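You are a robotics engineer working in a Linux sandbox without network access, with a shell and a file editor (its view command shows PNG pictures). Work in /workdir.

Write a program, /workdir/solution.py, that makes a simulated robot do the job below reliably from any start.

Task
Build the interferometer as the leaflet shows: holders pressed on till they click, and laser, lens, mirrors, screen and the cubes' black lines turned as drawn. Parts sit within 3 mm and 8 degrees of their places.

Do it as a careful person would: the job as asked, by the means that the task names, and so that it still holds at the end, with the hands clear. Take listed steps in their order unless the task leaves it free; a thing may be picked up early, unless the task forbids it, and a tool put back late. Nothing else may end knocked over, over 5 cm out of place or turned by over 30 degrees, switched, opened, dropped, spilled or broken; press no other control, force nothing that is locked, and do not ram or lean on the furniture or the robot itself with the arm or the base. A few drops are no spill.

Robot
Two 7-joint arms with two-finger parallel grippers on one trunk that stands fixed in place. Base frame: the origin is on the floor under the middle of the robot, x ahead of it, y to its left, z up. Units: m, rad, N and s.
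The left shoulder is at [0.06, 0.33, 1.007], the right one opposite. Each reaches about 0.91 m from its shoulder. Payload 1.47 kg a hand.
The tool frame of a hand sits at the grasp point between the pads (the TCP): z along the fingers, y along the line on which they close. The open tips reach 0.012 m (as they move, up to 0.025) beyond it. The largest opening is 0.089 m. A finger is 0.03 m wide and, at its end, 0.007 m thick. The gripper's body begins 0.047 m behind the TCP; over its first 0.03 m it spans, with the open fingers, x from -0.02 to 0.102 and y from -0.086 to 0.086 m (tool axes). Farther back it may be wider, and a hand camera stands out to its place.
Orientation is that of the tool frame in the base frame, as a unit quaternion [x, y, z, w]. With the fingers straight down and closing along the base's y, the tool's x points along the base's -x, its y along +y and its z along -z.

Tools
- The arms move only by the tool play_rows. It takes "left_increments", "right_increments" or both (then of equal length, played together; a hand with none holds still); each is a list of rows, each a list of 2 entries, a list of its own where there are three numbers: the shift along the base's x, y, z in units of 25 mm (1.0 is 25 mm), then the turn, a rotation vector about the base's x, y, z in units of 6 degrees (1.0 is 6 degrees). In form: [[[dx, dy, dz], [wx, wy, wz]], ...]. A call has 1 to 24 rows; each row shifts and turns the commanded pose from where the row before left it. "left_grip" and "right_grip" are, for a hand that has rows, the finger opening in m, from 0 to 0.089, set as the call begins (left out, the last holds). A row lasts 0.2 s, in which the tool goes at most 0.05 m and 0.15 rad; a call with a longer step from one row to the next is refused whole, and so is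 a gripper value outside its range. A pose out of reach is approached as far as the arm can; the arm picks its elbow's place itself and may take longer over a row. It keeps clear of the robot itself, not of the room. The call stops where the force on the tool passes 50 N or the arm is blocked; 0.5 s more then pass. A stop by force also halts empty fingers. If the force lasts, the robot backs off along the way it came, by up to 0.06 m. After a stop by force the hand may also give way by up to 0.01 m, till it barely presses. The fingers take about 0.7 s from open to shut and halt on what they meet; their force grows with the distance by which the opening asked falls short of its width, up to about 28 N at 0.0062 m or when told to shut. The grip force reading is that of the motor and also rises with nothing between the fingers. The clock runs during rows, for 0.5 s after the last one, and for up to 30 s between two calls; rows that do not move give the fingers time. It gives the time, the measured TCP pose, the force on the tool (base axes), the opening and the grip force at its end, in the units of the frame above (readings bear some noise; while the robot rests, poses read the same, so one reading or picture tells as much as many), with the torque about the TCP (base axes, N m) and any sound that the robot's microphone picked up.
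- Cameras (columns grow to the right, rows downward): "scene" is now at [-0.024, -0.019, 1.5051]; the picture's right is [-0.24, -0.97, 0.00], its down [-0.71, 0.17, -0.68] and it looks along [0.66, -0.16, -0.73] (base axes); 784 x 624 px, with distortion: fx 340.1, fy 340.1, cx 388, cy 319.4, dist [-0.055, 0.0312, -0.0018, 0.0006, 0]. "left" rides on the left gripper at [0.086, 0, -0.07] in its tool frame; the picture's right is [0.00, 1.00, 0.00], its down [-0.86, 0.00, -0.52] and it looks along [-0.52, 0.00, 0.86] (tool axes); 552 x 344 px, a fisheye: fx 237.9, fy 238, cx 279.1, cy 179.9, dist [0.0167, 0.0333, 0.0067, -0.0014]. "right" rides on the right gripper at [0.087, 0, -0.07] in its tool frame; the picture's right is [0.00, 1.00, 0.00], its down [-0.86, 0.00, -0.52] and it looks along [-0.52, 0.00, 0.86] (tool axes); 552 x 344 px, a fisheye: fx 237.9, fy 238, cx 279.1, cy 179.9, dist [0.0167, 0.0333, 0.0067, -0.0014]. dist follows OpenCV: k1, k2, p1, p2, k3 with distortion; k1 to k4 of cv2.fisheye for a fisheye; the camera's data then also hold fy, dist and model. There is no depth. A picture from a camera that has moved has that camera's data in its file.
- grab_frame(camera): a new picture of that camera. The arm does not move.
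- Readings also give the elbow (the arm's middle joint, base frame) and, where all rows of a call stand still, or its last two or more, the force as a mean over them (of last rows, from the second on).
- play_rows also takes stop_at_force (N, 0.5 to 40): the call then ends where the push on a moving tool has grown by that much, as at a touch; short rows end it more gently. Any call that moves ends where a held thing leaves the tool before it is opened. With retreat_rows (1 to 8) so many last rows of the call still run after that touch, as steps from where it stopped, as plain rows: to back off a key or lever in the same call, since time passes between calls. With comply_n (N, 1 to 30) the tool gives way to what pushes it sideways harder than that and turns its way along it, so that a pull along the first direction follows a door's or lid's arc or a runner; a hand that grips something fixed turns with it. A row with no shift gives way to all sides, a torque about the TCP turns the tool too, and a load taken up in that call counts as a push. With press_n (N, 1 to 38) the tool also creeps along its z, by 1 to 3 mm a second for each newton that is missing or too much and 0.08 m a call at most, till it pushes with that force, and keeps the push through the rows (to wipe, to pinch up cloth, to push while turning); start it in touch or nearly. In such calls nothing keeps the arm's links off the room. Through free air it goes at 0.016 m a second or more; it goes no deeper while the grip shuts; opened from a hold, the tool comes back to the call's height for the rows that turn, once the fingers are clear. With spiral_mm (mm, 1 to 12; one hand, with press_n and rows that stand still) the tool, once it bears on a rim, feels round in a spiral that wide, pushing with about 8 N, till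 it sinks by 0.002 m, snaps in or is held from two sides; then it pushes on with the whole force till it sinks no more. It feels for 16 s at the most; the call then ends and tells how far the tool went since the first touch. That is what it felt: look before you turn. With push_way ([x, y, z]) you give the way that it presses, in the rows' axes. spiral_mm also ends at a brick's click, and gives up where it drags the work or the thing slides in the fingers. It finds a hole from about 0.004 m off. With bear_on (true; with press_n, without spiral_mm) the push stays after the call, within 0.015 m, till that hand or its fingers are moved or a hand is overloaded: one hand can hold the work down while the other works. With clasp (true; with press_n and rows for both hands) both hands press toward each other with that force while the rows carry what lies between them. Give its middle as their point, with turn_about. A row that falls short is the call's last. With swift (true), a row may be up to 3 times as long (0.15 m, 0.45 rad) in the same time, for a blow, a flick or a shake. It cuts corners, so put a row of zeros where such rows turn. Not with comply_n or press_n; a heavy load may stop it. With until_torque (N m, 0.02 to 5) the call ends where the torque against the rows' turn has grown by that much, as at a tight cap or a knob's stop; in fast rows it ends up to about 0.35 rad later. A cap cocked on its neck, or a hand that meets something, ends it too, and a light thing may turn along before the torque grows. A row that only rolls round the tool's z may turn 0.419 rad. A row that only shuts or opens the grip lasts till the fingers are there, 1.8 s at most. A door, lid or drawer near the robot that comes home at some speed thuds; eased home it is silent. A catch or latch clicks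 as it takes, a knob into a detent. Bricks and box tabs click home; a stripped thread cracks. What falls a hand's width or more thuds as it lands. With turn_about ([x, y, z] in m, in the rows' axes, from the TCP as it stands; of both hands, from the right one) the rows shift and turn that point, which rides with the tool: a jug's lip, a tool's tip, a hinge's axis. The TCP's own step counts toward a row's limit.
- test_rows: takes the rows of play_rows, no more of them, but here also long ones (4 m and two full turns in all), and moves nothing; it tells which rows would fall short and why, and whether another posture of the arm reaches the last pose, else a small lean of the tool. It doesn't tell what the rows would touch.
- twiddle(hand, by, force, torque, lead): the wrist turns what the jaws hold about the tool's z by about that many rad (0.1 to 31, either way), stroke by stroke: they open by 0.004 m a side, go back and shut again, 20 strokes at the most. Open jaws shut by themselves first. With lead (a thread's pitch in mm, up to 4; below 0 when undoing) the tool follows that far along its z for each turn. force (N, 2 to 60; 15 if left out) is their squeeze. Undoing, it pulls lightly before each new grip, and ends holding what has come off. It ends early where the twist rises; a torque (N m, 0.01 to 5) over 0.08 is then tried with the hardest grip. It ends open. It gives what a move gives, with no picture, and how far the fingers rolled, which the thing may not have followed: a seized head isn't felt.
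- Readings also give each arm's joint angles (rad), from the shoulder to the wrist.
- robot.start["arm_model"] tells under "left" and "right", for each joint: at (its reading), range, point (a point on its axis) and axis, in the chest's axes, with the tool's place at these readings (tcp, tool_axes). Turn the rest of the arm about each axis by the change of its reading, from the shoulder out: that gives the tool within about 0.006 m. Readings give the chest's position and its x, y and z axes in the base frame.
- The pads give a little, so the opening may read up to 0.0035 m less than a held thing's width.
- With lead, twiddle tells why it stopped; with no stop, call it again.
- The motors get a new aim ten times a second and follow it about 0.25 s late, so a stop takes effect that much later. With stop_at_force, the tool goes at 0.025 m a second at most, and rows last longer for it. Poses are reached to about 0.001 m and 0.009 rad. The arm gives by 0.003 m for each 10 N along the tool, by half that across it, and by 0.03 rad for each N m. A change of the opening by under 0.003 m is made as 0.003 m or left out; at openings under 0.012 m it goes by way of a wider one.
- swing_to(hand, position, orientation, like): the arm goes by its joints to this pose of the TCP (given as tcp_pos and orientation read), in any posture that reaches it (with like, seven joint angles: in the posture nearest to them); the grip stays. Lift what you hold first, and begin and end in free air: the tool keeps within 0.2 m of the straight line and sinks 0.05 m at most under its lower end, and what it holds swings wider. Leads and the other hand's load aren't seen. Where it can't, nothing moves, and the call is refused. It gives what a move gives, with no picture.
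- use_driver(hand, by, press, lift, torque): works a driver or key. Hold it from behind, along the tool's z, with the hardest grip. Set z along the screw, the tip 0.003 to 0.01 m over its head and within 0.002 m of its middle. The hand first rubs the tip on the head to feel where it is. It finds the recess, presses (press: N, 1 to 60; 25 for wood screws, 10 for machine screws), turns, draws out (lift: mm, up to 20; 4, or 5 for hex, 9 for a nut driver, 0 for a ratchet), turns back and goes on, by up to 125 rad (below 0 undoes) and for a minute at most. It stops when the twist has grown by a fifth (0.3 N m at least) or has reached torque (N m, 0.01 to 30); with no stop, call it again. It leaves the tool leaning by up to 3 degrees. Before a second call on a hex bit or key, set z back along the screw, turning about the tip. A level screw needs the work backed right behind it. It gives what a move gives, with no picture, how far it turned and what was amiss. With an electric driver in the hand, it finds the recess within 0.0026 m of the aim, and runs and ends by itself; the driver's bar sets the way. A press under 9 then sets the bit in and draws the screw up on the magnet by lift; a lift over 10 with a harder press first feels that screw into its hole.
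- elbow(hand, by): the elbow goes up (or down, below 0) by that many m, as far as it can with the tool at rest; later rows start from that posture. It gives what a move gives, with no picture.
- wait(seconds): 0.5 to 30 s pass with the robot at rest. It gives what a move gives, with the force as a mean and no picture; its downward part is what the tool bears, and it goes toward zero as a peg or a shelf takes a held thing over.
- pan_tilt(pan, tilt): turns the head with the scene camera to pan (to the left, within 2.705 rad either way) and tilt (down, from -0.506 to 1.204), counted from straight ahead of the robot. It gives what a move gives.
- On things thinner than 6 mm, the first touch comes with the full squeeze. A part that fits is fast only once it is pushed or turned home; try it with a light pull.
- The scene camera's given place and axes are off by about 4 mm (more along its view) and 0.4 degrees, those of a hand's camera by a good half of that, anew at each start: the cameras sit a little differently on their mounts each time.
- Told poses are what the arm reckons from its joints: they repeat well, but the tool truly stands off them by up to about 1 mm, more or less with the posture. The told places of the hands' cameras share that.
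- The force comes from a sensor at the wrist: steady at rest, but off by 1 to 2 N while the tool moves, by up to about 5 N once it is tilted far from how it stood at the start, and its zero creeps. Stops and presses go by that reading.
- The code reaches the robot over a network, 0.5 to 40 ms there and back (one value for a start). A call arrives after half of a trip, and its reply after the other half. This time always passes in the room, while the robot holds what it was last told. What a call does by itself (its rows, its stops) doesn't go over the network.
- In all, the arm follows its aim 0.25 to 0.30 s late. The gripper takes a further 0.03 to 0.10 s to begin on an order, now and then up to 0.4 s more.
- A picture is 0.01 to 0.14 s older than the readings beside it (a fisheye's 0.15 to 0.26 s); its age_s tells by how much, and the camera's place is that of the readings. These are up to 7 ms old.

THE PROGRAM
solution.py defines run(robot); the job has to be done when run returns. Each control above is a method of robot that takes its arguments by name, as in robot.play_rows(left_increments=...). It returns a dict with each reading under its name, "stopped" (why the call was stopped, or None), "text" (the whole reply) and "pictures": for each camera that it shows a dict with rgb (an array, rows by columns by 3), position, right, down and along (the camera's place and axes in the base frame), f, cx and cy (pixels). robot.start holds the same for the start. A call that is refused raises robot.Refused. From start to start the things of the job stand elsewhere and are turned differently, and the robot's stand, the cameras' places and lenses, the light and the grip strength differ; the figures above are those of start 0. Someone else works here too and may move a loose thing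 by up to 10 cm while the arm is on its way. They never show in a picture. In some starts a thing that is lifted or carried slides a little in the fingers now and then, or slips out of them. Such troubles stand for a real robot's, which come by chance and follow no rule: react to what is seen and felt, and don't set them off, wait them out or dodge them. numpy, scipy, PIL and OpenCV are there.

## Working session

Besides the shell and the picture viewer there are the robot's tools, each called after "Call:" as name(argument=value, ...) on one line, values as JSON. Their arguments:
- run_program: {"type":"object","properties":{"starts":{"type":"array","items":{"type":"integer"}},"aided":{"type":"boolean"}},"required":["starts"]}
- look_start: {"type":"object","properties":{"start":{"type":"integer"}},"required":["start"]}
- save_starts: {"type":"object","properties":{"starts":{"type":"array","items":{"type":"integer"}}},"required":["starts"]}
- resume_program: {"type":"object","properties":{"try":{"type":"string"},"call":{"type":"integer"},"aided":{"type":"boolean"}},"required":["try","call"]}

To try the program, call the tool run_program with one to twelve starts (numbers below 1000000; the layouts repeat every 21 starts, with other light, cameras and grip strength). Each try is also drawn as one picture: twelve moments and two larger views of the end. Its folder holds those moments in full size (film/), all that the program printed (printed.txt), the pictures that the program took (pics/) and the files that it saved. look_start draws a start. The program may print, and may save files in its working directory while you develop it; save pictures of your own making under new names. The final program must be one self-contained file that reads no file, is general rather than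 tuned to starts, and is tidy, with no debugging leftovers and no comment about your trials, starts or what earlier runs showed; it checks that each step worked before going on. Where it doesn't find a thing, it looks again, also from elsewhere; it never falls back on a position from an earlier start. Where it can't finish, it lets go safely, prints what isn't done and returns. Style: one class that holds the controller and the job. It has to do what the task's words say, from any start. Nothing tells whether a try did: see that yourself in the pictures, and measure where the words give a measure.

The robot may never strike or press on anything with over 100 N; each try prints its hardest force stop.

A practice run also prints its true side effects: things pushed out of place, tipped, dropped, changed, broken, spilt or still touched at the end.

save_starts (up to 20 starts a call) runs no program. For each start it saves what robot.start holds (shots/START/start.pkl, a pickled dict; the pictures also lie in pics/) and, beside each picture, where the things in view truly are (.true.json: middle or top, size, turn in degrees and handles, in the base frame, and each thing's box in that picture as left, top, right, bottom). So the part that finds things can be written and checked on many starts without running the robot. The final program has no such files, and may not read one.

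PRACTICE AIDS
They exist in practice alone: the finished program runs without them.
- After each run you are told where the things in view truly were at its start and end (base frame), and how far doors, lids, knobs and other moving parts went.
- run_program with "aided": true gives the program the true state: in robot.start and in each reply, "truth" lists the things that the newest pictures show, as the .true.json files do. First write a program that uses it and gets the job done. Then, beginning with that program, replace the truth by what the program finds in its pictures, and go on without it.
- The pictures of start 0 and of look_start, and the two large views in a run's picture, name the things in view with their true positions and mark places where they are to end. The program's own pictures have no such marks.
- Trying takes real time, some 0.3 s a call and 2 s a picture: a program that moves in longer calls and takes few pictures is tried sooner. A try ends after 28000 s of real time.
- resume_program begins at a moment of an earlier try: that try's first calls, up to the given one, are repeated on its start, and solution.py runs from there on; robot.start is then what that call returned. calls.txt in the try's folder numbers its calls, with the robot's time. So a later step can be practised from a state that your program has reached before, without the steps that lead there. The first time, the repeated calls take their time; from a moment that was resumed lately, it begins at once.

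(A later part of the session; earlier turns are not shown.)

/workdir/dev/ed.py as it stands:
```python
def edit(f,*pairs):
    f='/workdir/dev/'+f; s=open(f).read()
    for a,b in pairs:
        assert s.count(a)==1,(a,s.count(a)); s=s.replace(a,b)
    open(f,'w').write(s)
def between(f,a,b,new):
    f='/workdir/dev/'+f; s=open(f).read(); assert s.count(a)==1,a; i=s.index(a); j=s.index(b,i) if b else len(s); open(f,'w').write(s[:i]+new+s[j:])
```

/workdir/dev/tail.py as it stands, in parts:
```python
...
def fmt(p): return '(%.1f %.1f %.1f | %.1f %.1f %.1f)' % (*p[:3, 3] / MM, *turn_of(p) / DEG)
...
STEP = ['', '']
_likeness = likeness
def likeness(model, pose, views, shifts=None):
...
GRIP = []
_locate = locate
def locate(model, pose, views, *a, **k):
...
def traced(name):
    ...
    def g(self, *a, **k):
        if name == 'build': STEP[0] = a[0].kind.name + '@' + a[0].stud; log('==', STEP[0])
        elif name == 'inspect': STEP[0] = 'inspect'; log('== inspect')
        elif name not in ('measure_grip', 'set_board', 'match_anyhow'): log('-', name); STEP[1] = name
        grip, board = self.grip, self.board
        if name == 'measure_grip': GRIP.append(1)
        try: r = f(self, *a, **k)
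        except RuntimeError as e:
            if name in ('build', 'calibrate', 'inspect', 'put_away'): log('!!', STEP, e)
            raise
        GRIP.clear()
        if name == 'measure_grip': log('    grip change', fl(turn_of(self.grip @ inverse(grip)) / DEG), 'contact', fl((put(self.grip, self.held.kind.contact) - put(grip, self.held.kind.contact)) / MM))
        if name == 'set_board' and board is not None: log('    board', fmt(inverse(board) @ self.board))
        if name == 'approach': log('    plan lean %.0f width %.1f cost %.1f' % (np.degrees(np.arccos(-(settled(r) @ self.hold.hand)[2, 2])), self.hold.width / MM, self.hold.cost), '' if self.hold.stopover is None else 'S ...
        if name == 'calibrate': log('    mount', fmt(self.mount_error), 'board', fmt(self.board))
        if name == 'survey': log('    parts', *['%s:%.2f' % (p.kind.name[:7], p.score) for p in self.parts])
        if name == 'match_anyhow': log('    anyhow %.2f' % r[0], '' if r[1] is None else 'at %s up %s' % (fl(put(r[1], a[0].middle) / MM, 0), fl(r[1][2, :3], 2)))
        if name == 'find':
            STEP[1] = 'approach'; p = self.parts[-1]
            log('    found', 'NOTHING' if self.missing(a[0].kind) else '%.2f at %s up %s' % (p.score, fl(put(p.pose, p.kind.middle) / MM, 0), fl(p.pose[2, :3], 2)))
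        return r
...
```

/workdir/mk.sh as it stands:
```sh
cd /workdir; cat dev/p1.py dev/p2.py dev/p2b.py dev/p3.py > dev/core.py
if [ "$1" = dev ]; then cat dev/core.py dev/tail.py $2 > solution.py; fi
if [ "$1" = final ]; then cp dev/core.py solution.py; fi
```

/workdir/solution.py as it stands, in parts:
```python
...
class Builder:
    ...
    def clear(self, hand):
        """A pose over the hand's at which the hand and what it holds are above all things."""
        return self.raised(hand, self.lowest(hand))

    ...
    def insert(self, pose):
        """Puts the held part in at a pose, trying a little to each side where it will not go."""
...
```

```bash
cd /workdir && sed -n 1,440p dev/p3.py
```

```text
# ---------------------------------------------------------------- the job

REST = [[0.0, 0.0, 0.0], [0.0, 0.0, 0.0]]
TRIES = 30  # at most, for one entry of the leaflet
MISSES = 15  # at most, without a good grip between them
STOPOVER_COST = 8
SIDES = 'left', 'right'
PARKING = {'left': (0.33, 0.48, 1.1), 'right': (0.45, -0.6, 1.05)}
HOME = {side: hand_pose((0.66, y, 1.05), 0, 20 * DEG) for side, y in zip(SIDES, (0.27, -0.27))}
OVERVIEW = [(-0.25, 0.02), (-0.03, -0.15), (0.28, -0.08), (0.24, 0.1)]  # in the board's frame


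class Builder:
    """Drives the robot and builds the interferometer. A step that fails raises RuntimeError."""

    def __init__(self, robot):
        self.robot = robot
        self.reading = robot.start
        self.shoulders = {side: np.add(robot.start['arm_model'][side]['point'][1],
                                       robot.start['chest position']) for side in SIDES}
        self.side = 'left'
        self.aim = self.hand()
        self.tare = np.zeros(3)
        self.mount_errors = {side: np.eye(4) for side in SIDES}
        self.level = BENCH_HEIGHT
        self.board = self.bench = None
        self.leaflet = np.zeros((0, 3))
        self.parts, self.sockets, self.lost = [], [], []
        self.held = self.hold = self.grip = self.first_grip = None
        self.misses = 0
        self.chance = np.random.default_rng(0)

    # ------------------------------------------------------------ moving

    @property
    def shoulder(self):
        return self.shoulders[self.side]

    def read(self, name):
        """A reading of the arm that is at work."""
        return np.array(self.reading[f'{self.side}_{name}'])

    def play(self, rows, opening=None, **options):
        options[f'{self.side}_increments'] = rows
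        if opening:
            options[f'{self.side}_grip'] = float(min(opening, 0.089))
        self.reading = self.robot.play_rows(**options)

    def hand(self):
        return pose_of(self.read('tcp_pos'), Rotation.from_quat(self.read('orientation')).as_rotvec())

    def force(self):
        return self.read('force') - self.tare

    def bearing(self, place):
        return np.arctan2(*(place - self.shoulder)[1::-1])

    def move(self, *goals, stride=0.04, opening=None, touch=None, rests=1):
        """Takes the hand through some poses. Tells whether it got there without a stop."""
        poses = [self.aim]
        for goal in goals:
            for pose in path_between(poses[-1], goal, self.shoulder, stride):
                poses += path_between(poses[-1], within_reach(self.shoulder, pose), self.shoulder,
                                      0.048, 0.145)
            poses.append(poses[-1])
        poses = poses[:-1] + poses[-1:] * rests
        options = {'stop_at_force': touch} if touch else {}
        for first in range(0, len(poses) - 1, 24):
            batch = poses[first:first + 25]
            self.play(list(map(row_between, batch, batch[1:])), not self.held and opening, **options)
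            self.aim = batch[-1]
            if self.reading['stopped'] or not (is_near(self.aim, self.hand(), gap=0.015)
                                               or norm(self.force()) > 8):
                self.aim = self.hand()
                return False
        return True

    def go(self, *goals, **how):
        """A move through free air, which has to arrive."""
        if not self.move(*goals, **how):
            raise RuntimeError(self.reading['stopped'] or 'the arm fell short')
        error = inverse(self.aim) @ self.hand()
        share = 0.5 if norm(error[:3, 3]) < 2.5 * MM else 0.9
        self.aim = self.aim @ pose_of(share * error[:3, 3], share * turn_of(error))

    def go_exactly(self, goal, tolerance=0.8 * MM, **how):
        for _ in range(3):
            error = inverse(goal) @ self.hand()
            if norm(error[:3, 3]) > tolerance or norm(turn_of(error)) > tolerance / 0.1:
                self.go(goal, **how)

    def set_fingers(self, opening):
        self.play([REST] * 3, opening)

    def others(self, part=None):
        return [other for other in self.parts if other is not part and other is not self.held]

    def raised(self, hand, lowest):
        """A pose over the hand's at which something, now at the height `lowest`, clears all."""
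        tops = [part.pose[2, 3] + part.kind.height * max(0, part.pose[2, 2]) for part in self.others()]
        return shifted(hand, max(0, max(tops + [self.level + 0.085]) + 0.015 - lowest) * Z)

    def lowest(self, hand):
        """The lowest height of the hand at a pose, with what it holds."""
        points = corners_of(hand_boxes(0.03))
        if self.held:
            points = np.vstack([points, put(self.grip, self.held.kind.corners)])
        return put(hand, points)[:, 2].min()

    def clear(self, hand):
        """A pose over the hand's at which the hand and what it holds are above all things."""
        return self.raised(hand, self.lowest(hand))

    def swing_home(self):
        """Swings the arm to a pose high over the table, with its elbow up."""
        home = HOME[self.side]
        self.reading = self.robot.swing_to(
            hand=self.side, position=home[:3, 3].tolist(), like=[0, 0, 0, 1.6, 0, 1.3, 0],
            orientation=Rotation.from_matrix(home[:3, :3]).as_quat().tolist())
        self.aim = self.hand()

    def unwind(self):
        """Gets the arm out of a twisted posture, well above the table."""
        height = HOME[self.side][2, 3]
        self.move(shifted(self.aim, (height - self.aim[2, 3]) * Z), stride=0.025)
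        if self.hand()[2, 3] > height - 0.05:
            self.swing_home()

    def use_arm(self, side):
        """Has an arm at work over the table, and the other one parked beside the robot."""
        if side != self.side:
            place, roll = PARKING[self.side], heading_of(self.aim) - self.bearing(self.aim[:3, 3])
            self.move(self.clear(self.aim), hand_pose(place, self.bearing(place) + roll))
            self.side = side
            self.aim = self.hand()
            self.swing_home()

    def travel(self, goal, **how):
        """Up, across and down to a pose. A hand that leans far straightens up for the way."""
        if not self.held and np.abs(self.read('joint angles'))[[2, 4]].max() > 80 * DEG:
            self.unwind()
        ends = [self.aim, goal]
        way = [self.clear(end) for end in ends]
        if max(end[2, 2] for end in ends) > -np.cos(47 * DEG):
            way[1:1] = [self.clear(hand_pose(end[:3, 3], heading_of(end))) for end in way]
        way = [pose for pose in way if not any(np.allclose(pose, end, atol=MM) for end in ends)]
        self.go(*way, goal, rests=3, **how)
        self.tare = self.read('force')

    def ease(self):
        """Takes the push off the hand, which stays where it is."""
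        for _ in range(3):
            if norm(self.force()) > 3:
                self.move(self.hand(), stride=0.006)

    # ------------------------------------------------------------ looking

    def look(self):
        """A view from where the hand is. It also follows the board, where that shows."""
        picture = self.robot.grab_frame(camera=self.side)['pictures'][self.side]
        view = make_view(picture, self.hand(), self.read('width'), self.mount_errors[self.side])
        top, view.board, yaws = self.level + BOARD_THICKNESS, None, np.arange(-180, 180, 2.5) * DEG
        if self.board is not None:
            view.board = fit_board(view, upright((*self.board[:2, 3], top), yaw_of(self.board)))
            yaws = yaws[np.abs(wrap(yaws - yaw_of(self.board))) < 45 * DEG]
        if view.board is None:
            view.board = fit_board(view, search_board(view, top, yaws), (9 * MM, 7 * MM, 5 * MM))
        if view.board is not None:
            self.set_board(view.board)
        return view

    def set_board(self, board):
        for part in self.parts:
            if part.step:
                part.pose = board @ inverse(self.board) @ part.pose
        self.board = board

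    def look_at(self, place, distance=0.27, swing=0.0, slant=False):
        """A view of a place from above or aslant, with the hand turned by `swing` from ahead."""
        eye = pose_of(-CAMERA - distance * unit(np.array([-0.6, 0, 0.8] if slant else [-0.3, 0, 0.95])))
        inward, heading = unit((self.shoulder - place) * [1, 1, 0]), self.bearing(place) + swing
        stands = [Record(cost=30 * back + lean / 100,
                         hand=self.clear(hand_pose(place + back * inward, heading, lean * DEG) @ eye))
                  for back in np.arange(0, 0.4, 0.02) for lean in range(0 if slant else 10, 46, 5)]
        stand = next(by_cost(stands, lambda stand: min(strain(self.shoulder, stand.hand), 99),
                             lambda stand: 99 * (clearance(stand.hand, 0.089, self.leaflet) < 0.03)))
        self.travel(stand.hand, opening=0.089)
        return self.look()

    def look_around(self, place):
        """Close views of a place, aslant from three sides and from above."""
        side = np.sign(wrap(heading_of(self.aim) - self.bearing(place))) or 1
        offset = self.chance.uniform(-25, 25)
        return [self.look_at(place, 0.19, (side * swing + offset) * DEG, slant)
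                for swing, slant in ((115, True), (50, False), (0, True), (-115, True))]

    def on_board(self, x, y, z=0.0):
        return put(self.board, np.array([x, y, z]))

    def find_board(self):
        """Finds the board from high above. Gives the view that shows it."""
        for aside in (0, 0.17, -0.15):
            self.travel(shifted(HOME[self.side], aside * Y), opening=0.089)
            view = self.look()
            if view.board is not None:
                return view
        raise RuntimeError('the board was not found')

    def calibrate(self):
        """Measures how the camera sits on the hand, by the board's dots and a touch of its top."""
        self.use_arm('right')
        views = [self.find_board()]
        board = upright(self.board[:3, 3], yaw_of(self.board))
        for swing in (-100, 100, 0):
            hand = hand_pose(put(board, np.array([0, -0.05, 0.16])),
                             yaw_of(board) + (90 + swing) * DEG)
            self.go(hand, rests=3)
            views.append(self.look())
        if any(view.board is None or norm((view.board - board)[:3, 3]) > 0.015 for view in views):
            raise RuntimeError('the views of the board disagree')
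        seen = fit_mount(views, board)[1][2, 3]
        top = shifted(hand, (seen + tip_length(0.02) - hand[2, 3]) * Z)
        self.go(shifted(top, 0.01 * Z), opening=0.02)
        missed = self.move(shifted(top, -0.012 * Z), stride=0.002, touch=3)
        felt = self.hand()[2, 3] - tip_length(0.02)
        self.go(shifted(hand, -0.04 * Z), opening=0.089, rests=3)
        if missed or self.look().board is None or norm((self.board - board)[:3, 3]) > 0.015:
            raise RuntimeError('its top was not felt where it was seen')
        self.mount_errors['right'], self.board = fit_mount(views, board, felt)
        self.level = self.board[2, 3] - BOARD_THICKNESS
        for view in views:
            view.pose = view.told @ self.mount_errors['right']
        return views

    def is_on_board(self, points, margin=0.0):
        return (np.abs(put(inverse(self.board), points)[..., :2]) < BOARD_SIZE / 2 + margin).all(-1)

    def bench_margin(self, place):
        """How far a place is within the table's edge."""
        return cv2.pointPolygonTest(self.bench, tuple(map(float, place[:2])), True)

    def floor_under(self, points):
        """The height of the table, the board or a rack's plate under some points."""
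        floor = BOARD_THICKNESS * self.is_on_board(points)
        for socket in self.sockets:
            local = (points - socket.pose[:3, 3]) @ socket.pose[:3, :2]
            floor = np.maximum(floor, RACK_FLOOR * (np.abs(local) < -socket.kind.corners[0, :2]).all(-1))
        return self.level + floor

    def loose(self, model):
        return [part for part in self.parts if part.kind is model and not part.step]

    def missing(self, model):
        return (sum(step.kind is model for step in STEPS)
                - sum(part.kind is model for part in self.parts))

    def search(self, model, views):
        """Adds what the views show of a kind's missing parts, standing beside the board."""
        mirrors = np.array([part.pose[:2, 3] for part in self.loose(MIRROR)])

        def allowed(place):
            if model is SCREEN and len(mirrors) and norm(mirrors - place[:2]).min() > 0.13:
                return False
            return self.bench_margin(place) > 0.008 and not self.is_on_board(place)

        floor = self.level + (RACK_FLOOR if model in RACKED else 0)
        self.parts += search_parts(model, views, floor, self.parts, allowed)[:self.missing(model)]

    def survey(self, views):
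        """Looks over the table around the board, from more than one side while parts are missing."""
        for swing in (0, 70 * DEG, -70 * DEG):
            views = views + [self.look_at(self.on_board(*spot), swing=swing) for spot in OVERVIEW]
            if self.bench is None:
                self.bench = bench_outline(views, self.level)
                self.leaflet = leaflet_points(views, self.board, self.level)
            for model in KINDS:
                if self.missing(model):
                    self.search(model, views)
            if not any(self.missing(model) for model in KINDS):
                break
        self.sockets = [self.socket_of(part) for part in self.parts if part.kind in RACKED]

    def socket_of(self, part):
        """The socket in which a part stands. The racks lie about the same way as the board."""
        yaw = yaw_of(self.board) + wrap(yaw_of(part.pose) - yaw_of(self.board), 90 * DEG)
        return Record(kind=SOCKETS[part.kind.name], pose=upright(part.pose[:3, 3], yaw))

    def lose(self, part):
        """Notes that a part has to be looked for."""
        self.parts = [other for other in self.parts if other is not part]
        self.lost.insert(0, part)

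    def free_sockets(self, model):
        """The poses in the racks that would take a kind of part and are empty."""
        return [socket.pose for socket in self.sockets if socket.kind is SOCKETS.get(model.name)
                and not any(norm((p.pose - socket.pose)[:3, 3]) < 0.01 for p in self.others())]

    def match_anyhow(self, model, guesses, views, place, radius):
        """The score and pose of the best match near a place: at some guesses, or lying anyhow."""
        def rated(pose):
            return credit(model, pose, views, things), pose

        things, bench = self.others() + self.sockets, self.bench_spots(0.01, 0)
        cloud = colour_clouds([masked(view, bench, self.others()) for view in views], model.colour,
                              self.level)
        cloud = cloud[norm((cloud - place)[:, :2]) < radius]
        best = best_of(rated(locate(model, guess, views, self.others(), 0.01, 180)[1])
                       for guess in guesses if norm((put(guess, model.middle) - place)[:2]) < radius)
        for middle in sorted(spread_out(cloud, 0.04), key=lambda point: norm(point - place))[:16]:
            near = cloud[norm(cloud - middle) < 0.04]
            best = best_of([best, rated(locate_anyhow(
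                model, near, self.floor_under(near).min(), views, things, self.chance))])
            if best[0] > 2 * LIKE:
                break
        return best

    def examine(self, model, guesses, place):
        """Looks for a part around a place, and again from closer by where it lies off the middle."""
        for radius in (0.16, 0.04):
            score, pose = self.match_anyhow(model, guesses, self.look_around(place), place, radius)
            if score < 0.7 * LIKE or norm((put(pose, model.middle) - place)[:2]) < 0.03:
                break
            guesses, place = [pose], put(pose, model.middle)
        return score, pose

    def bench_spots(self, gap, margin):
        spots = lattice(np.arange(0.38, 1.06, gap), np.arange(-0.85, 0.35, gap)) + self.level * Z
        return spots[[self.bench_margin(spot) > margin for spot in spots]]

    def find(self, step):
        """Looks for a part that has gone: where it was last seen, then all over the table.

        Now and then, after several misses, it looks on past a match, which may be a false one.
        """
        model, best = step.kind, (LIKE, None)
        lost = [part for part in self.lost if part.kind is model]
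        guesses = [part.pose for part in lost] + [self.drawn(step)] + self.free_sockets(model)
        places = [np.array([*middle_of(part)[:2], self.level + 0.02]) for part in lost]
        if not self.loose(model):
            nearest = (places or [self.board[:3, 3]])[0]
            spots = np.array(sorted(self.bench_spots(0.04, 0.06), key=lambda s: norm(s - nearest)))
            places += spread_out(spots, 0.17)[len(places[:1]):]
        for place in places:
            best = best_of([best, self.examine(model, guesses, place)])
            if best[0] > (2.2 if self.misses % 5 == 4 else 1.3) * LIKE:
                break
        if best[1] is not None:
            self.parts.append(Record(kind=model, score=best[0], pose=best[1], step=None))
            found = min(lost, key=lambda part: norm((part.pose - best[1])[:2, 3]), default=None)
            self.lost = [part for part in self.lost if part is not found]
        elif not self.loose(model):
            self.misses += 3

    # ------------------------------------------------------------ planning

    def stack(self, stud):
        """What has been built on a stud, from the holder up."""
        return sorted((part for part in self.parts if part.step and part.step.stud == stud),
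                      key=lambda part: part.pose[2, 3])

    def undone(self):
        return [step for step in STEPS if not any(part.step is step for part in self.parts)]

    def drawn(self, step, spin=0.0):
        """The pose that the leaflet gives to a step's part, turned on by `spin`."""
        height = sum(below.kind.seat for below in STEPS[:STEPS.index(step)]
                     if below.stud == step.stud)
        place = self.on_board(*np.multiply(STUDS[step.stud], MM)) + height * Z
        return upright(place, yaw_of(self.board) + step.turn + spin)

    def obstacles(self, part):
        """Points on all that the hand must keep clear of while it handles a part."""
        rim = np.linspace(-1, 1, 61)[:, None, None] * np.array([X, X, Y, Y]) + [Y, -Y, X, -X]
        edge = put(self.board, rim.reshape(-1, 3) * [*BOARD_SIZE / 2, 0]) - 4 * MM * Z
        racks = points_of(self.sockets)
        racks = racks[racks[:, 2] > self.level + RACK_FLOOR + 3 * MM]
        parts = [changed(other, pose=self.drawn(other.step)) if other.step else other
                 for other in self.others(part)]
        return np.vstack([self.leaflet, edge, racks, points_of(parts)])

    def effort(self, pose, hold, points):
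        """How hard it is to have a part at a pose with a hold, and to open the fingers there."""
        hand = pose @ hold.hand
        effort = max(strain(self.shoulder, h) for h in (hand, self.raised(hand, pose[2, 3])))
        if effort == np.inf:
            return effort
        corners = corners_of(hand_boxes(hold.opening))
        heights = put(hand, corners)[:, 2] - self.floor_under(put(hand, corners))
        if (heights < np.where(corners[:, 2] < -0.03, 5 * MM, -MM)).any():
            return np.inf
        own = norm((points - pose[:3, 3])[:, :2]) < 0.033
        own &= (points[:, 2] < pose[2, 3] + 0.032) & self.is_seated(pose)
        least = 2 * MM / (1 + self.misses)
        if clearance(hand, hold.width, points[own]) < 0.4 * least:
            return np.inf
        gap = clearance(hand, hold.opening, points[~own])
        return np.inf if gap < least else effort + (max(0, 12 * MM - gap) / (4 * MM)) ** 2

    def is_seated(self, pose):
        """Whether a part at a pose stands in a rack or on another part."""
        return is_standing(pose) and pose[2, 3] > self.level + 3 * MM

    def best_spin(self, step, hold, points):
        """Of the turns that look as drawn, the one that is easiest to reach, after its effort."""
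        return min((self.effort(self.drawn(step, spin), hold, points), spin)
                   for spin in np.linspace(0, 2 * np.pi, step.kind.ways or 12, endpoint=False))

    def easiest(self, holds, start, points, *tolls):
        """Holds on a part at a pose, the easiest first. After a miss, chance has a say in that."""
        return by_cost(holds, lambda hold: self.chance.uniform(0, self.misses),
                       lambda hold: self.effort(start, hold, points), *tolls)

    def shortlist(self, holds, start, points, count=16):
        return list(islice(one_of_each_turn(self.easiest(holds, start, points), 'hand'), count))

    def plan_fit(self, step, start, points):
        """The best hold with which a part goes straight to its place, or None."""
        holds = []
        if is_standing(start):
            holds = grasps(step.kind)
        elif step.kind in POSTS:
            holds = pinches(step.kind, (start, self.drawn(step)), self.floor_under, exact=True)
        return next(self.easiest(holds, start, points,
                                 lambda hold: self.best_spin(step, hold, points)[0]), None)

    def free_spots(self, points):
        """Places with room around them, off the table's edge and in easy reach, the best first."""
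        spots = self.bench_spots(0.02, 0.04)
        spots = spots[~self.is_on_board(spots, 0.04)]
        room = KDTree(points[:, :2]).query(spots[:, :2])[0]
        reach = np.maximum(*(norm((spots - self.shoulders[side])[:, :2])
                             for side in ('right', self.side)))
        merit = (np.minimum(room, 0.09) + (room > 0.05) + (reach < 0.76) - 0.3 * np.abs(reach - 0.52)
                 + 0.5 * np.minimum([self.bench_margin(spot) for spot in spots], 0.12))
        return spread_out(spots[np.argsort(-merit)], 0.08)[:4]

    def resting_places(self, step, points):
        """For each way that a step's part can rest, the poses in which it may be set down."""
```

```bash
cd /workdir && sed -n 441,880p dev/p3.py; cat dev/h_slip.py; cat dev/brief.py; cat dev/ed.py
```

```text
        model, spots = step.kind, self.free_spots(points)
        for rest in model.rests:
            places = [shifted(rest, spot - put(rest, model.height / 2 * Z) * [1, 1, 0])
                      for spot in spots]
            if model in POSTS and is_standing(rest):
                sockets = sorted(self.free_sockets(model),
                                 key=lambda pose: norm(pose[:3, 3] - self.shoulder))
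                places = [self.drawn(step)] + sockets[:3]
            yield [pose for place in places for angle in range(0, 360, 30)
                   for pose in [turned(place, put(place, model.height / 2 * Z), angle * DEG * Z)]]

    def stopovers(self, holds, goals, points):
        """For each goal in reach, the best of some holds, with that goal as its stopover."""
        plans = [next(by_cost([changed(hold, stopover=goal) for hold in holds],
                              lambda hold: self.effort(hold.stopover, hold, points)), None)
                 for goal in goals]
        return list(filter(None, plans))

    def plan(self, step, start, points, most=3):
        """The first hold on a part's best way to its place, with so many stopovers at most."""
        @cache
        def moves(rest):
            holds = pinches(step.kind, (start, goals[rest][0]), self.floor_under,
                            exact=rest == 0 or most < 3)
            return self.stopovers(self.shortlist(holds, start, points), goals[rest], points)

        def whole_way(hold):
            onward = self.plan(step, hold.stopover, points, stops - 1)
            return onward and changed(hold, cost=hold.cost + STOPOVER_COST + onward.cost)

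        best = self.plan_fit(step, start, points)
        for stops in range(1, most + 1):
            if not best or best.cost > (stops + 0.2) * 1.5 * STOPOVER_COST:
                goals = list(self.resting_places(step, points))
                rests = range(len(goals) if stops > 1 or step.kind in POSTS else 1)
                firsts = one_of_each_turn(by_cost(sum(map(moves, rests), [])), 'stopover')
                ways = islice(filter(None, map(whole_way, firsts)), 12 // stops ** 2)
                best = next(by_cost(list(filter(None, [best, *ways]))), None)
        return best

    def remoteness(self, hold):
        """A toll on stopovers that are far from the right arm."""
        return 100 * max(0, norm((hold.stopover[:3, 3] - self.shoulders['right'])[:2]) - 0.66)

    def plan_pass(self, part, points):
        """The best hold by which to lay a part, much as it lies now, on a free spot, or None."""
        foot = np.array([*middle_of(part)[:2], points_of([part])[:, 2].min()])
        goals = [turned(shifted(part.pose, spot - foot), spot, angle * DEG * Z)
                 for spot in self.free_spots(points) for angle in range(0, 360, 30)]
        holds = pinches(part.kind, [part.pose], self.floor_under, exact=False)
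        holds = self.shortlist(holds, part.pose, points)
        return next(by_cost(self.stopovers(holds, goals, points), self.remoteness), None)

    def plan_drag(self, part, points):
        """The best hold by which to drag a part to where it is easier to take, or None."""
        def is_free(shift):
            moved = own + shift
            return (around.query(moved)[0].min() > gap and self.bench_margin(moved.mean(0)) > margin
                    and (moved[:, 2] - self.floor_under(moved)).min() > sunk)

        def trouble(hold):
            goal = hold.stopover
            holds = self.easiest(pinches(part.kind, [goal], self.floor_under, exact=False), goal, points)
            return next(holds, Record(cost=25)).cost + 30 * norm((goal - part.pose)[:3, 3])

        own, around = points_of([part]), KDTree(points)
        gap = min(around.query(own)[0].min() - MM, 4 * MM)
        sunk = min((own[:, 2] - self.floor_under(own)).min(), 0) - 2 * MM
        margin = min(self.bench_margin(own.mean(0)), 0.05)
        goals = []
        for angle in np.arange(0, 360, 22.5) * DEG + yaw_of(self.board):
            shifts = np.arange(1, 29)[:, None] * put(upright(0 * Z, angle), 2.5 * MM * X)
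            goals += [shifted(part.pose, shift) for shift in list(takewhile(is_free, shifts))[7::10]]
        holds = self.shortlist(touches(part), part.pose, points, 30)
        return next(by_cost(self.stopovers(holds, goals, points), self.remoteness, trouble), None)

    def plans(self, step, part):
        """The ways to get on with a part, as an arm and a hold or None, the better ones first.

        A part that cannot be taken where it lies, or that keeps eluding the fingers, is passed
        over by the left hand or dragged.
        """
        points, left = self.obstacles(part), copy(self)
        left.side = 'left'
        if self.misses % 5 != 3 or self.is_seated(part.pose):
            yield 'right', self.plan(step, settled(part), points)
        if not self.is_seated(part.pose):
            yield 'left', left.plan_pass(part, points)
            yield 'right', self.plan_drag(part, points)
            yield 'left', left.plan_drag(part, points)
        yield 'right', self.misses > 3 and self.plan_pass(part, points)

    def choose(self, step):
        """The part for a step, its arm and its hold: one on the board, else the farthest ready."""
        def rank(part):
            ready = is_standing(part.pose) and self.plan_fit(step, settled(part), self.obstacles(part))
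            place = middle_of(part)
            return not self.is_on_board(place), not ready, -norm((place - self.shoulder)[:2])

        self.use_arm('right')
        if self.missing(step.kind):
            self.find(step)
        for part in sorted(self.loose(step.kind), key=rank):
            for side, hold in self.plans(step, part):
                if hold:
                    return part, side, hold
        for part in self.loose(step.kind):
            self.lose(part)
        raise RuntimeError('none was found that can be taken')

    # ------------------------------------------------------------ handling

    def above(self, part, hand):
        """The pose over a grasp in which the fingers just clear the part."""
        tips = put(hand, corners_of(finger_boxes(self.hold.width)))[:, 2].min()
        return shifted(hand, (points_of([part])[:, 2].max() + 0.018 - tips) * Z)

    def approach(self, step):
        """Chooses a part for a step and a hold, brings the open hand over it and measures it."""
        for _ in range(4):
            part, side, self.hold = self.choose(step)
            model, start, board = step.kind, settled(part), self.board
            self.use_arm(side)
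            self.travel(self.above(part, start @ self.hold.hand), opening=self.hold.opening)
            view, guesses, spread = self.look(), [part.pose], RESTING
            if side == 'left' or showing(model, start, aimed(view, [], start[:3, 3]))[2] < 0.3:
                return part
            if model is MIRROR and is_standing(start):
                guesses = spun(model, start, (0, 180))
            if model is MOUNT and is_standing(start):
                spread = (6, 6, 0.5, 2, 0.5, 8)
            score, pose = best_of(locate(model, guess, [view], self.others(part), 0.008, 10, spread)
                                  for guess in guesses)
            if score < LIKE:
                break
            part.pose = pose
            if model is HOLDER and abs(start[2, 2]) > 0.99:
                part.pose = shifted(start, (pose - start)[:3, 3])
            if is_near(start, settled(part)) and is_near(board, self.board, gap=0.01):
                return part
        self.lose(part)
        raise RuntimeError('it is not where it was')

    def is_gripping(self):
        return -4 * MM < self.read('width') - self.hold.width < 2.5 * MM

    def take(self, part):
        """Grips a part that lies under the open hand. The pads centre it and turn it square."""
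        hand = settled(part) @ self.hold.hand
        self.go_exactly(self.above(part, hand), 2 * MM)
        if self.move(hand, stride=0.005, touch=6):
            self.go_exactly(hand, 1.2 * MM)
        if norm((self.hand() - hand)[:3, 3]) > 3.5 * MM:
            self.lose(part)
            raise RuntimeError('the fingers met something')
        grip = inverse(self.hand()) @ part.pose
        self.set_fingers(self.hold.width - 0.01)
        if not self.is_gripping():
            self.set_fingers(max(self.hold.opening, self.read('width') + 0.008))
            self.lose(part)
            raise RuntimeError('the grip is not as wide as the part')
        pads = grip @ self.hold.hand @ pose_of(0.012 * Z)
        grip = turned(grip, pads[:3, 3], np.cross(pads[:3, 1], Y))
        self.grip = self.first_grip = shifted(grip, -pads[1, 3] * Y)
        self.held, self.misses = part, 0

    def drag(self, part):
        """Draws a part along the table under the fingertips."""
        hand, shift = part.pose @ self.hold.hand, (self.hold.stopover - part.pose)[:3, 3] * [1, 1, 0]
        self.go_exactly(self.above(part, hand), 2 * MM)
        self.lose(part)
        if self.move(shifted(hand, -6 * MM * Z), stride=0.003, touch=3):
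            raise RuntimeError('it was not felt')
        self.bear_down(4 * MM)
        self.move(shifted(self.aim, shift), stride=0.005, touch=15)
        self.ease()
        self.go(shifted(self.aim, 0.03 * Z), stride=0.012)
        self.misses += 1

    def measure_grip(self, view):
        """Measures how the held part sits between the fingers."""
        model, taken = self.held.kind, view.hand @ self.first_grip
        view = aimed(view, self.others(), put(taken, model.contact))
        self.held.pose = locate_held(model, taken, self.hold.width, view, 0.3 if self.misses else 1)
        self.grip = inverse(view.hand) @ self.held.pose

    def hand_for(self, pose, height=0.0):
        """The hand's pose that has the held part at some height over a pose."""
        return shifted(pose, height * Z) @ inverse(self.grip)

    def hover(self, pose):
        """Brings the held part over a pose and measures it there. Gives the view."""
        self.travel(self.hand_for(pose, self.held.kind.sink + 0.035), stride=0.03)
        if not self.is_gripping():
            raise RuntimeError('it has slipped out')
        view = self.look()
        self.measure_grip(view)
        return view

    def seat(self, step, spin):
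        """The pose in which a step's part goes onto what stands on its stud."""
        goal, below = self.drawn(step, spin), self.stack(step.stud)
        if len(below) < 2:
            return goal
        post = below[-1]
        place = put(post.pose, post.kind.seat * Z)
        return upright((*place[:2], goal[2, 3]), yaw_of(goal) + self.askew(post))

    def askew(self, part):
        """How far a part is turned from the way that its step has it."""
        return wrap(yaw_of(part.pose) - yaw_of(self.drawn(part.step)), 2 * np.pi / part.kind.ways)

    def sees_seat(self, step, view):
        """Whether a view shows what is to bear the held part. It notes a post that has turned."""
        below = self.stack(step.stud)
        if not below:
            return view.board is not None
        base = below[-1]
        things = self.others(base) + [self.held]
        score, pose = locate(base.kind, base.pose, [view], things, 0.002, 30, SEATED)
        if score > 1.5 * LIKE and base.kind.ways and not is_near(base.pose, pose, 3 * DEG):
            base.pose = pose
        return view.board is not None or score > 1.5 * LIKE

    def carry(self, step):
        """Brings the held part over its place and measures both. Gives the turn to put it in with."""
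        for attempt in range(4):
            effort, spin = self.best_spin(step, self.hold, self.obstacles(self.held))
            if effort == np.inf:
                raise RuntimeError('it cannot be put in as it is held')
            seat = self.seat(step, spin)
            if not self.sees_seat(step, self.hover(seat)) and not attempt:
                self.find_board()
            elif is_near(seat, self.seat(step, spin)):
                return spin
        raise RuntimeError('it keeps moving')

    def short_of(self, pose):
        """How far the held part is above a pose."""
        if not self.is_gripping():
            raise RuntimeError('it has slipped out')
        return (self.hand() - self.hand_for(pose))[2, 3]

    def touch_down(self, pose):
        """Lowers the held part to a pose, or a little past it. Tells whether it met something."""
        return not self.move(self.hand_for(pose, -8 * MM), stride=0.005, touch=4)

    def bear_down(self, by):
        """Pushes the held part down by a step. Tells whether the arm went on unstopped.

        The arm gives under load and would push outward, so the step leans toward the shoulder
        and follows the sideways force.
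        """
        down = -Z - 0.3 * unit((self.aim[:3, 3] - self.shoulder) * [1, 1, 0])
        push = by * down + 0.15 * MM * self.force() * [1, 1, 0]
        return self.move(shifted(self.aim, push), stride=0.004)

    def click_on(self, pose):
        """Presses the held holder onto the stud at a pose. Tells whether it clicked."""
        self.touch_down(pose)
        unstopped = True
        while 'snap' not in self.reading['text']:
            if not unstopped or self.force()[2] > 43 or self.short_of(pose) < -0.018:
                return False
            unstopped = self.bear_down(7 * MM if self.force()[2] < 25 else 4 * MM)
        return True

    def sink_in(self, pose):
        """Lowers the held part into its seat, pushing where it catches. Tells whether it is in."""
        slack = max(0.5 * self.held.kind.sink, 3 * MM)
        touched = self.touch_down(pose)
        for _ in range(6):
            short = self.short_of(pose)
            if short < 2 * MM or self.force()[2] > 12 or not self.bear_down(5 * MM):
                break
            if self.short_of(pose) < short - 2 * MM and self.force()[2] < 4:
                self.touch_down(pose)
        if not touched or self.short_of(pose) > slack:
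            self.ease()
            self.measure_grip(self.look())
        return self.short_of(pose) < slack

    def insert(self, pose):
        """Puts the held part in at a pose, trying a little to each side where it will not go."""
        push = self.click_on if self.held.kind is HOLDER else self.sink_in
        for side in put(upright(0 * Z, heading_of(self.aim)), np.array([0 * X, X, -X, Y, -Y])):
            goal = shifted(pose, 2.5 * MM * side)
            self.go_exactly(self.hand_for(goal, self.held.kind.sink + 0.004), stride=0.01)
            if push(goal):
                return
            self.ease()
        raise RuntimeError('it does not go home')

    def centre(self, pose):
        """Moves the seated part to the middle and the turn of a pose."""
        self.move(self.hand_for(pose, self.short_of(pose)), stride=0.006)

    def release(self, pose):
        """Lets go of the part that rests at a pose, and draws back."""
        part = self.held
        self.ease()
        self.set_fingers(self.hold.opening)
        self.held, part.pose = None, pose
        self.go(self.above(part, self.aim), stride=0.012, rests=3)

    def set_down(self, step, pose):
        """Sets the held part down, on the table or in a socket, to take it anew."""
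        part, board = self.held, self.board
        self.hover(pose)
        if not is_near(board, self.board, gap=0.01):
            raise RuntimeError('the board has moved')
        if self.is_on_board(pose[:3, 3]):
            pose = upright(self.drawn(step)[:3, 3], yaw_of(pose))
        if self.is_seated(pose):
            self.insert(pose)
        else:
            self.go_exactly(self.hand_for(pose, 0.012))
            self.move(self.hand_for(pose, -0.02), stride=0.004, touch=3)
        self.release(pose)
        self.lose(part)

    def put_away(self, step):
        """Sets the held part down: standing or lying if it can be, else just as it hangs."""
        points, plans = self.obstacles(self.held), []
        for goals in self.resting_places(step, points):
            plans += [changed(plan, cost=plan.cost + 5 * (not is_standing(goals[0])))
                      for plan in self.stopovers([self.hold], goals, points)]
        plan = next(by_cost(plans, lambda plan: self.chance.uniform(0, 2 * self.misses)), None)
        if plan and self.misses < 5:
            return self.set_down(step, plan.stopover)
        spot = self.chance.choice(self.free_spots(points)[:3])
        hand = hand_pose(spot, self.bearing(spot), 15 * DEG)
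        return self.set_down(step, shifted(hand, (spot[2] - self.lowest(hand)) * Z) @ self.grip)

    def sits_as_drawn(self, part, step, views):
        """Measures a part that should be in its place."""
        spin = wrap(yaw_of(part.pose) - yaw_of(self.drawn(step)))
        period = 2 * np.pi / step.kind.ways
        goal = self.drawn(step, spin - wrap(spin, period))
        score, pose = locate(step.kind, goal, views, self.others(part), 0.002, 20, SEATED)
        if score > LIKE:
            part.pose = pose
        return score > LIKE and is_near(goal, pose, 4.5 * DEG)

    def check(self, part, step, views):
        """Books a part if it sits as drawn, by the views or else by a closer look from all sides."""
        good = (self.sits_as_drawn(part, step, views) or self.sits_as_drawn(
            part, step, self.look_around(put(part.pose, part.kind.middle))))
        part.step = step if good else None
        if not good:
            self.lose(part)
        return good

    def build(self, step):
        """Does an entry of the leaflet, or moves its part on toward that."""
        if not self.held:
            part = self.approach(step)
            if not self.hold.width:
                return self.drag(part)
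            self.take(part)
            if self.hold.stopover is not None:
                return self.set_down(step, self.hold.stopover)
        elif self.misses > 1:
            return self.put_away(step)
        part, spin = self.held, self.carry(step)
        self.insert(self.seat(step, spin))
        if step.kind is HOLDER:
            part.step = step
            return self.release(self.drawn(step, spin))
        self.centre(self.drawn(step, spin))
        self.release(self.drawn(step, spin))
        if not self.check(part, step, [self.look()]):
            raise RuntimeError('it does not sit as drawn')

    def inspect(self):
        """Looks at the top part on each stud. Those that don't sit as drawn are to be done again."""
        views = [self.look_at(self.on_board(x, y, 0.06), 0.19)
                 for x, y in ((-0.07, -0.075), (0.075, -0.06), (0.1, 0.04))]
        for stud in STUDS:
            part = self.stack(stud)[-1]
            nearest = sorted(views, key=lambda view: norm((view.pose - part.pose)[:3, 3]))
            self.check(part, part.step, nearest[:2])

    def recover(self):
        """Gets the hand clear after a mishap."""
        self.ease()
        self.misses += 1
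        if self.held and not self.is_gripping():
            self.held.pose = self.hand() @ self.grip
            self.lose(self.held)
            self.held = None
        self.move(self.clear(self.aim), stride=0.012)

    def attempt(self, what, action, *arguments):
        """Does something. Where that goes wrong, it says so, recovers and gives None."""
        try:
            return action(*arguments)
        except (RuntimeError, self.robot.Refused) as trouble:
            print(f'{what}: {trouble}')
            self.recover()
            return None

    def assemble(self):
        """Works through the leaflet in its order, till all is done or one entry keeps failing.

        An entry that gives trouble waits for the others in its picture, which makes room.
        """
        tries = [0] * len(STEPS)
        while self.undone() and max(tries) < TRIES and self.misses < MISSES:
            if not self.held:
                step = min(self.undone(), key=lambda s: (s.picture, tries[STEPS.index(s)] // 4))
            tries[STEPS.index(step)] += 1
            self.attempt(name_of(step), self.build, step)
            if not self.undone():
                self.attempt('the last look', self.inspect)
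        for _ in range(3):
            if self.held:
                self.attempt('letting go', self.put_away, step)

    def run(self):
        views = next(filter(None, (self.attempt('the board', self.calibrate)
                                   for _ in range(6))), None)
        if views:
            self.survey(views)
            self.assemble()
        self.move(shifted(self.clear(self.aim), 0.05 * Z))
        for step in self.undone():
            print('not done:', name_of(step))


def name_of(step):
    return f'the {step.kind.name} for the {step.stud}'


def run(robot):
    Builder(robot).run()

print = lambda *a: None
def harness(b):
    rng = np.random.default_rng(int(b.robot.start['pictures']['right']['rgb'].sum()) + SEED)
    todo = [s for s in STEPS if rng.random() < CHANCE.get(s.kind.name, CHANCE['other'])]
    take, build, undone, find = b.take, b.build, b.undone, b.find
    state = dict(step=None); given_up = []; tries = {}
    def my_take(part):
        take(part)
        if any(s is state['step'] for s in todo):
            todo[:] = [s for s in todo if s is not state['step']]
            up = b.clear(b.aim); a = rng.uniform(0, 2 * np.pi)
            up = shifted(b.aim, min(rng.uniform(0.05, 0.11), (up - b.aim)[2, 3]) * Z)
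            b.go(up, turned(up, up[:3, 3], rng.uniform(2, 7) * DEG * np.array([np.cos(a), np.sin(a), 0])), stride=0.03)
            part.pose = b.hand() @ b.grip; b.held = None; b.lose(part)
            b.move(b.aim, opening=min(0.089, b.hold.width + 0.006), stride=0.03, rests=3)
            log('DROP'); raise RuntimeError('dropped')
    def my_build(step):
        state['step'] = step; n = tries[STEPS.index(step)] = tries.get(STEPS.index(step), 0) + 1
        if (n > 11 or b.misses > 6 or state.pop('gone', 0)) and not b.held:
            log('DROP GIVEN UP', step.kind.name); b.misses = 0
            given_up.extend(s for s in STEPS[STEPS.index(step):] if s.stud == step.stud); return
        build(step)
    def my_find(step):
        m = b.misses; find(step); state['gone'] = b.misses > m
    b.take, b.build, b.find = my_take, my_build, my_find
    b.undone = lambda: [s for s in undone() if not any(s is g for g in given_up)]
    inspect = b.inspect; b.inspect = lambda: None if given_up else inspect()
    b.run()
SEED = 0
CHANCE = {'holder': 0.05, 'screen clip': 0.15, 'other': 0.33}
import sys,re
def brief(run,only=False):
    L=open(f'/workdir/runs/{run}/log.txt').read().split('\n'); out=[]; ph=''; cur=''; fz=[]
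    def flush():
        nonlocal cur,fz
        if fz: cur+=' P[%s]'%' '.join(fz); fz=[]
    for l in L:
        if l.startswith('=='): flush(); out.append(cur); a=l[3:].replace(' ','').split('@'); cur=a[0][:7]+'@'+a[-1][:6]
        elif l.startswith('- '): flush(); ph=l[2:]; cur+=' '+ph.upper() if ph in('survey','put_away','set_down') else ''
        elif l.startswith('!!'): flush(); cur+=' !!'+l.split(']')[-1][:60]
        elif l.startswith('DROP'): cur+=' '+l
        elif 'locate' in l:
            m=re.search(r'(\d\.\d\d) \((\S+) (\S+) (\S+) \| (\S+) (\S+) (\S+)\)',l); v=[float(x) for x in m.groups()[1:]]
            big=max(map(abs,v[:3]))>1.5 or (abs(v[5])>2.5 and 'holder' not in l)
            cur+=' %s%s'%({'approach':'A','check':'C','carry':'S'}.get(ph,ph[:2]),m[1][1:])+('(%s,%s,%s|%s)'%(m[2],m[3],m[4],m[7]) if big else '')
        elif 'plan lean' in l: cur+=' L%s'%l.split()[2]+(' '+l[l.index('STOP'):] if 'STOP' in l else '')
        elif ' anyhow ' in l: cur+=' any'+l.split()[1][1:]
        elif ' found ' in l: cur+=' '+l.strip()
        elif ' like ' in l: cur+=' '+l.split()[1][1:]
        elif 'grip change' in l:
            a=re.findall(r'\[(.*?)\]',l); c=a[1].split(); r=a[0].split()[1]
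            if max(abs(float(x)) for x in c+[r])>1.4: cur+=' G(%s,%s|%s)'%(c[0],c[2],r)
        elif 'board (' in l and 'mount' not in l:
            v=[float(x) for x in re.findall(r'-?\d+\.\d',l)]
            if max(map(abs,v[:2]))>4.5: cur+=' BOARD(%.0f,%.0f,%.0f)'%(v[0],v[1],v[5])
        elif ph in('insert',) and ' F [' in l:
            z=re.search(r'\[\S+ \S+ (\S+)\] e',l)[1]; f=re.search(r'F \[\S+ \S+ (\S+)\]',l)[1]
            if len(fz)==0: z0=float(z); fz.append('')
            else: fz.append('%.1f:%.0f%s'%(z0-float(z),float(f),'S' if 'SNAP' in l else 'B' if 'blocked' in l else 'T' if 'TOUCH' in l else ''))
            if fz[0]=='' and len(fz)>1: fz.pop(0)
        elif 'Error' in l: cur+=' '+l
    flush(); out.append(cur)
    t=[l for l in L if re.match(r'  #\d+ t',l)][-1].split()[:2]
    if only: out=[o for o in out if re.search(r'!!|BOARD|G\(|STOP|found|DROP|inspect|Error',o)]
    return out+[' '.join(t)]
if __name__=='__main__':
    for r in sys.argv[1:]:
        if r!='-s': print('####',r); print('\n'.join(brief(r,'-s' in sys.argv)))
def edit(f,*pairs):
    f='/workdir/dev/'+f; s=open(f).read()
    for a,b in pairs:
        assert s.count(a)==1,(a,s.count(a)); s=s.replace(a,b)
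    open(f,'w').write(s)
def between(f,a,b,new):
    f='/workdir/dev/'+f; s=open(f).read(); assert s.count(a)==1,a; i=s.index(a); j=s.index(b,i) if b else len(s); open(f,'w').write(s[:i]+new+s[j:])
```

```bash
cd /workdir && python3 - <<'E'
import sys; sys.path.insert(0,'dev')
from ed import *
between('tail.py','_likeness = likeness','_locate = locate','')
edit('tail.py',("fmt(self.mount_error)","fmt(self.mount_errors['right'])"),("        if name == 'measure_grip': GRIP.append(1)\n",""),("        GRIP.clear()\n",""))
E
sh mk.sh dev && python3 dev/lint.py | tail -30; grep -n "GRIP\b\|mount_error\b" solution.py | head
```

```text
unused globals []
unknown attrs set() unused set()
long lines [341, 719, 790, 1028, 1115, 1135, 1165, 1245, 1248, 1251, 1312, 1335, 1373, 1383, 1498, 1566, 1576, 1599, 1672, 1729, 1849, 1879]
369:def make_view(picture, hand, opening, mount_error):
387:        told=told, pose=told @ mount_error, hand=hand, image=image, grain=grain,
1962:                LOOKS.append(dict(snapshot(b), call=s.n, hand=b.hand(), opening=b.read('width'), mount_error=b.mount_errors[b.side], truth=r.get('truth'), step=STEP[0], phase=STEP[1]))
```

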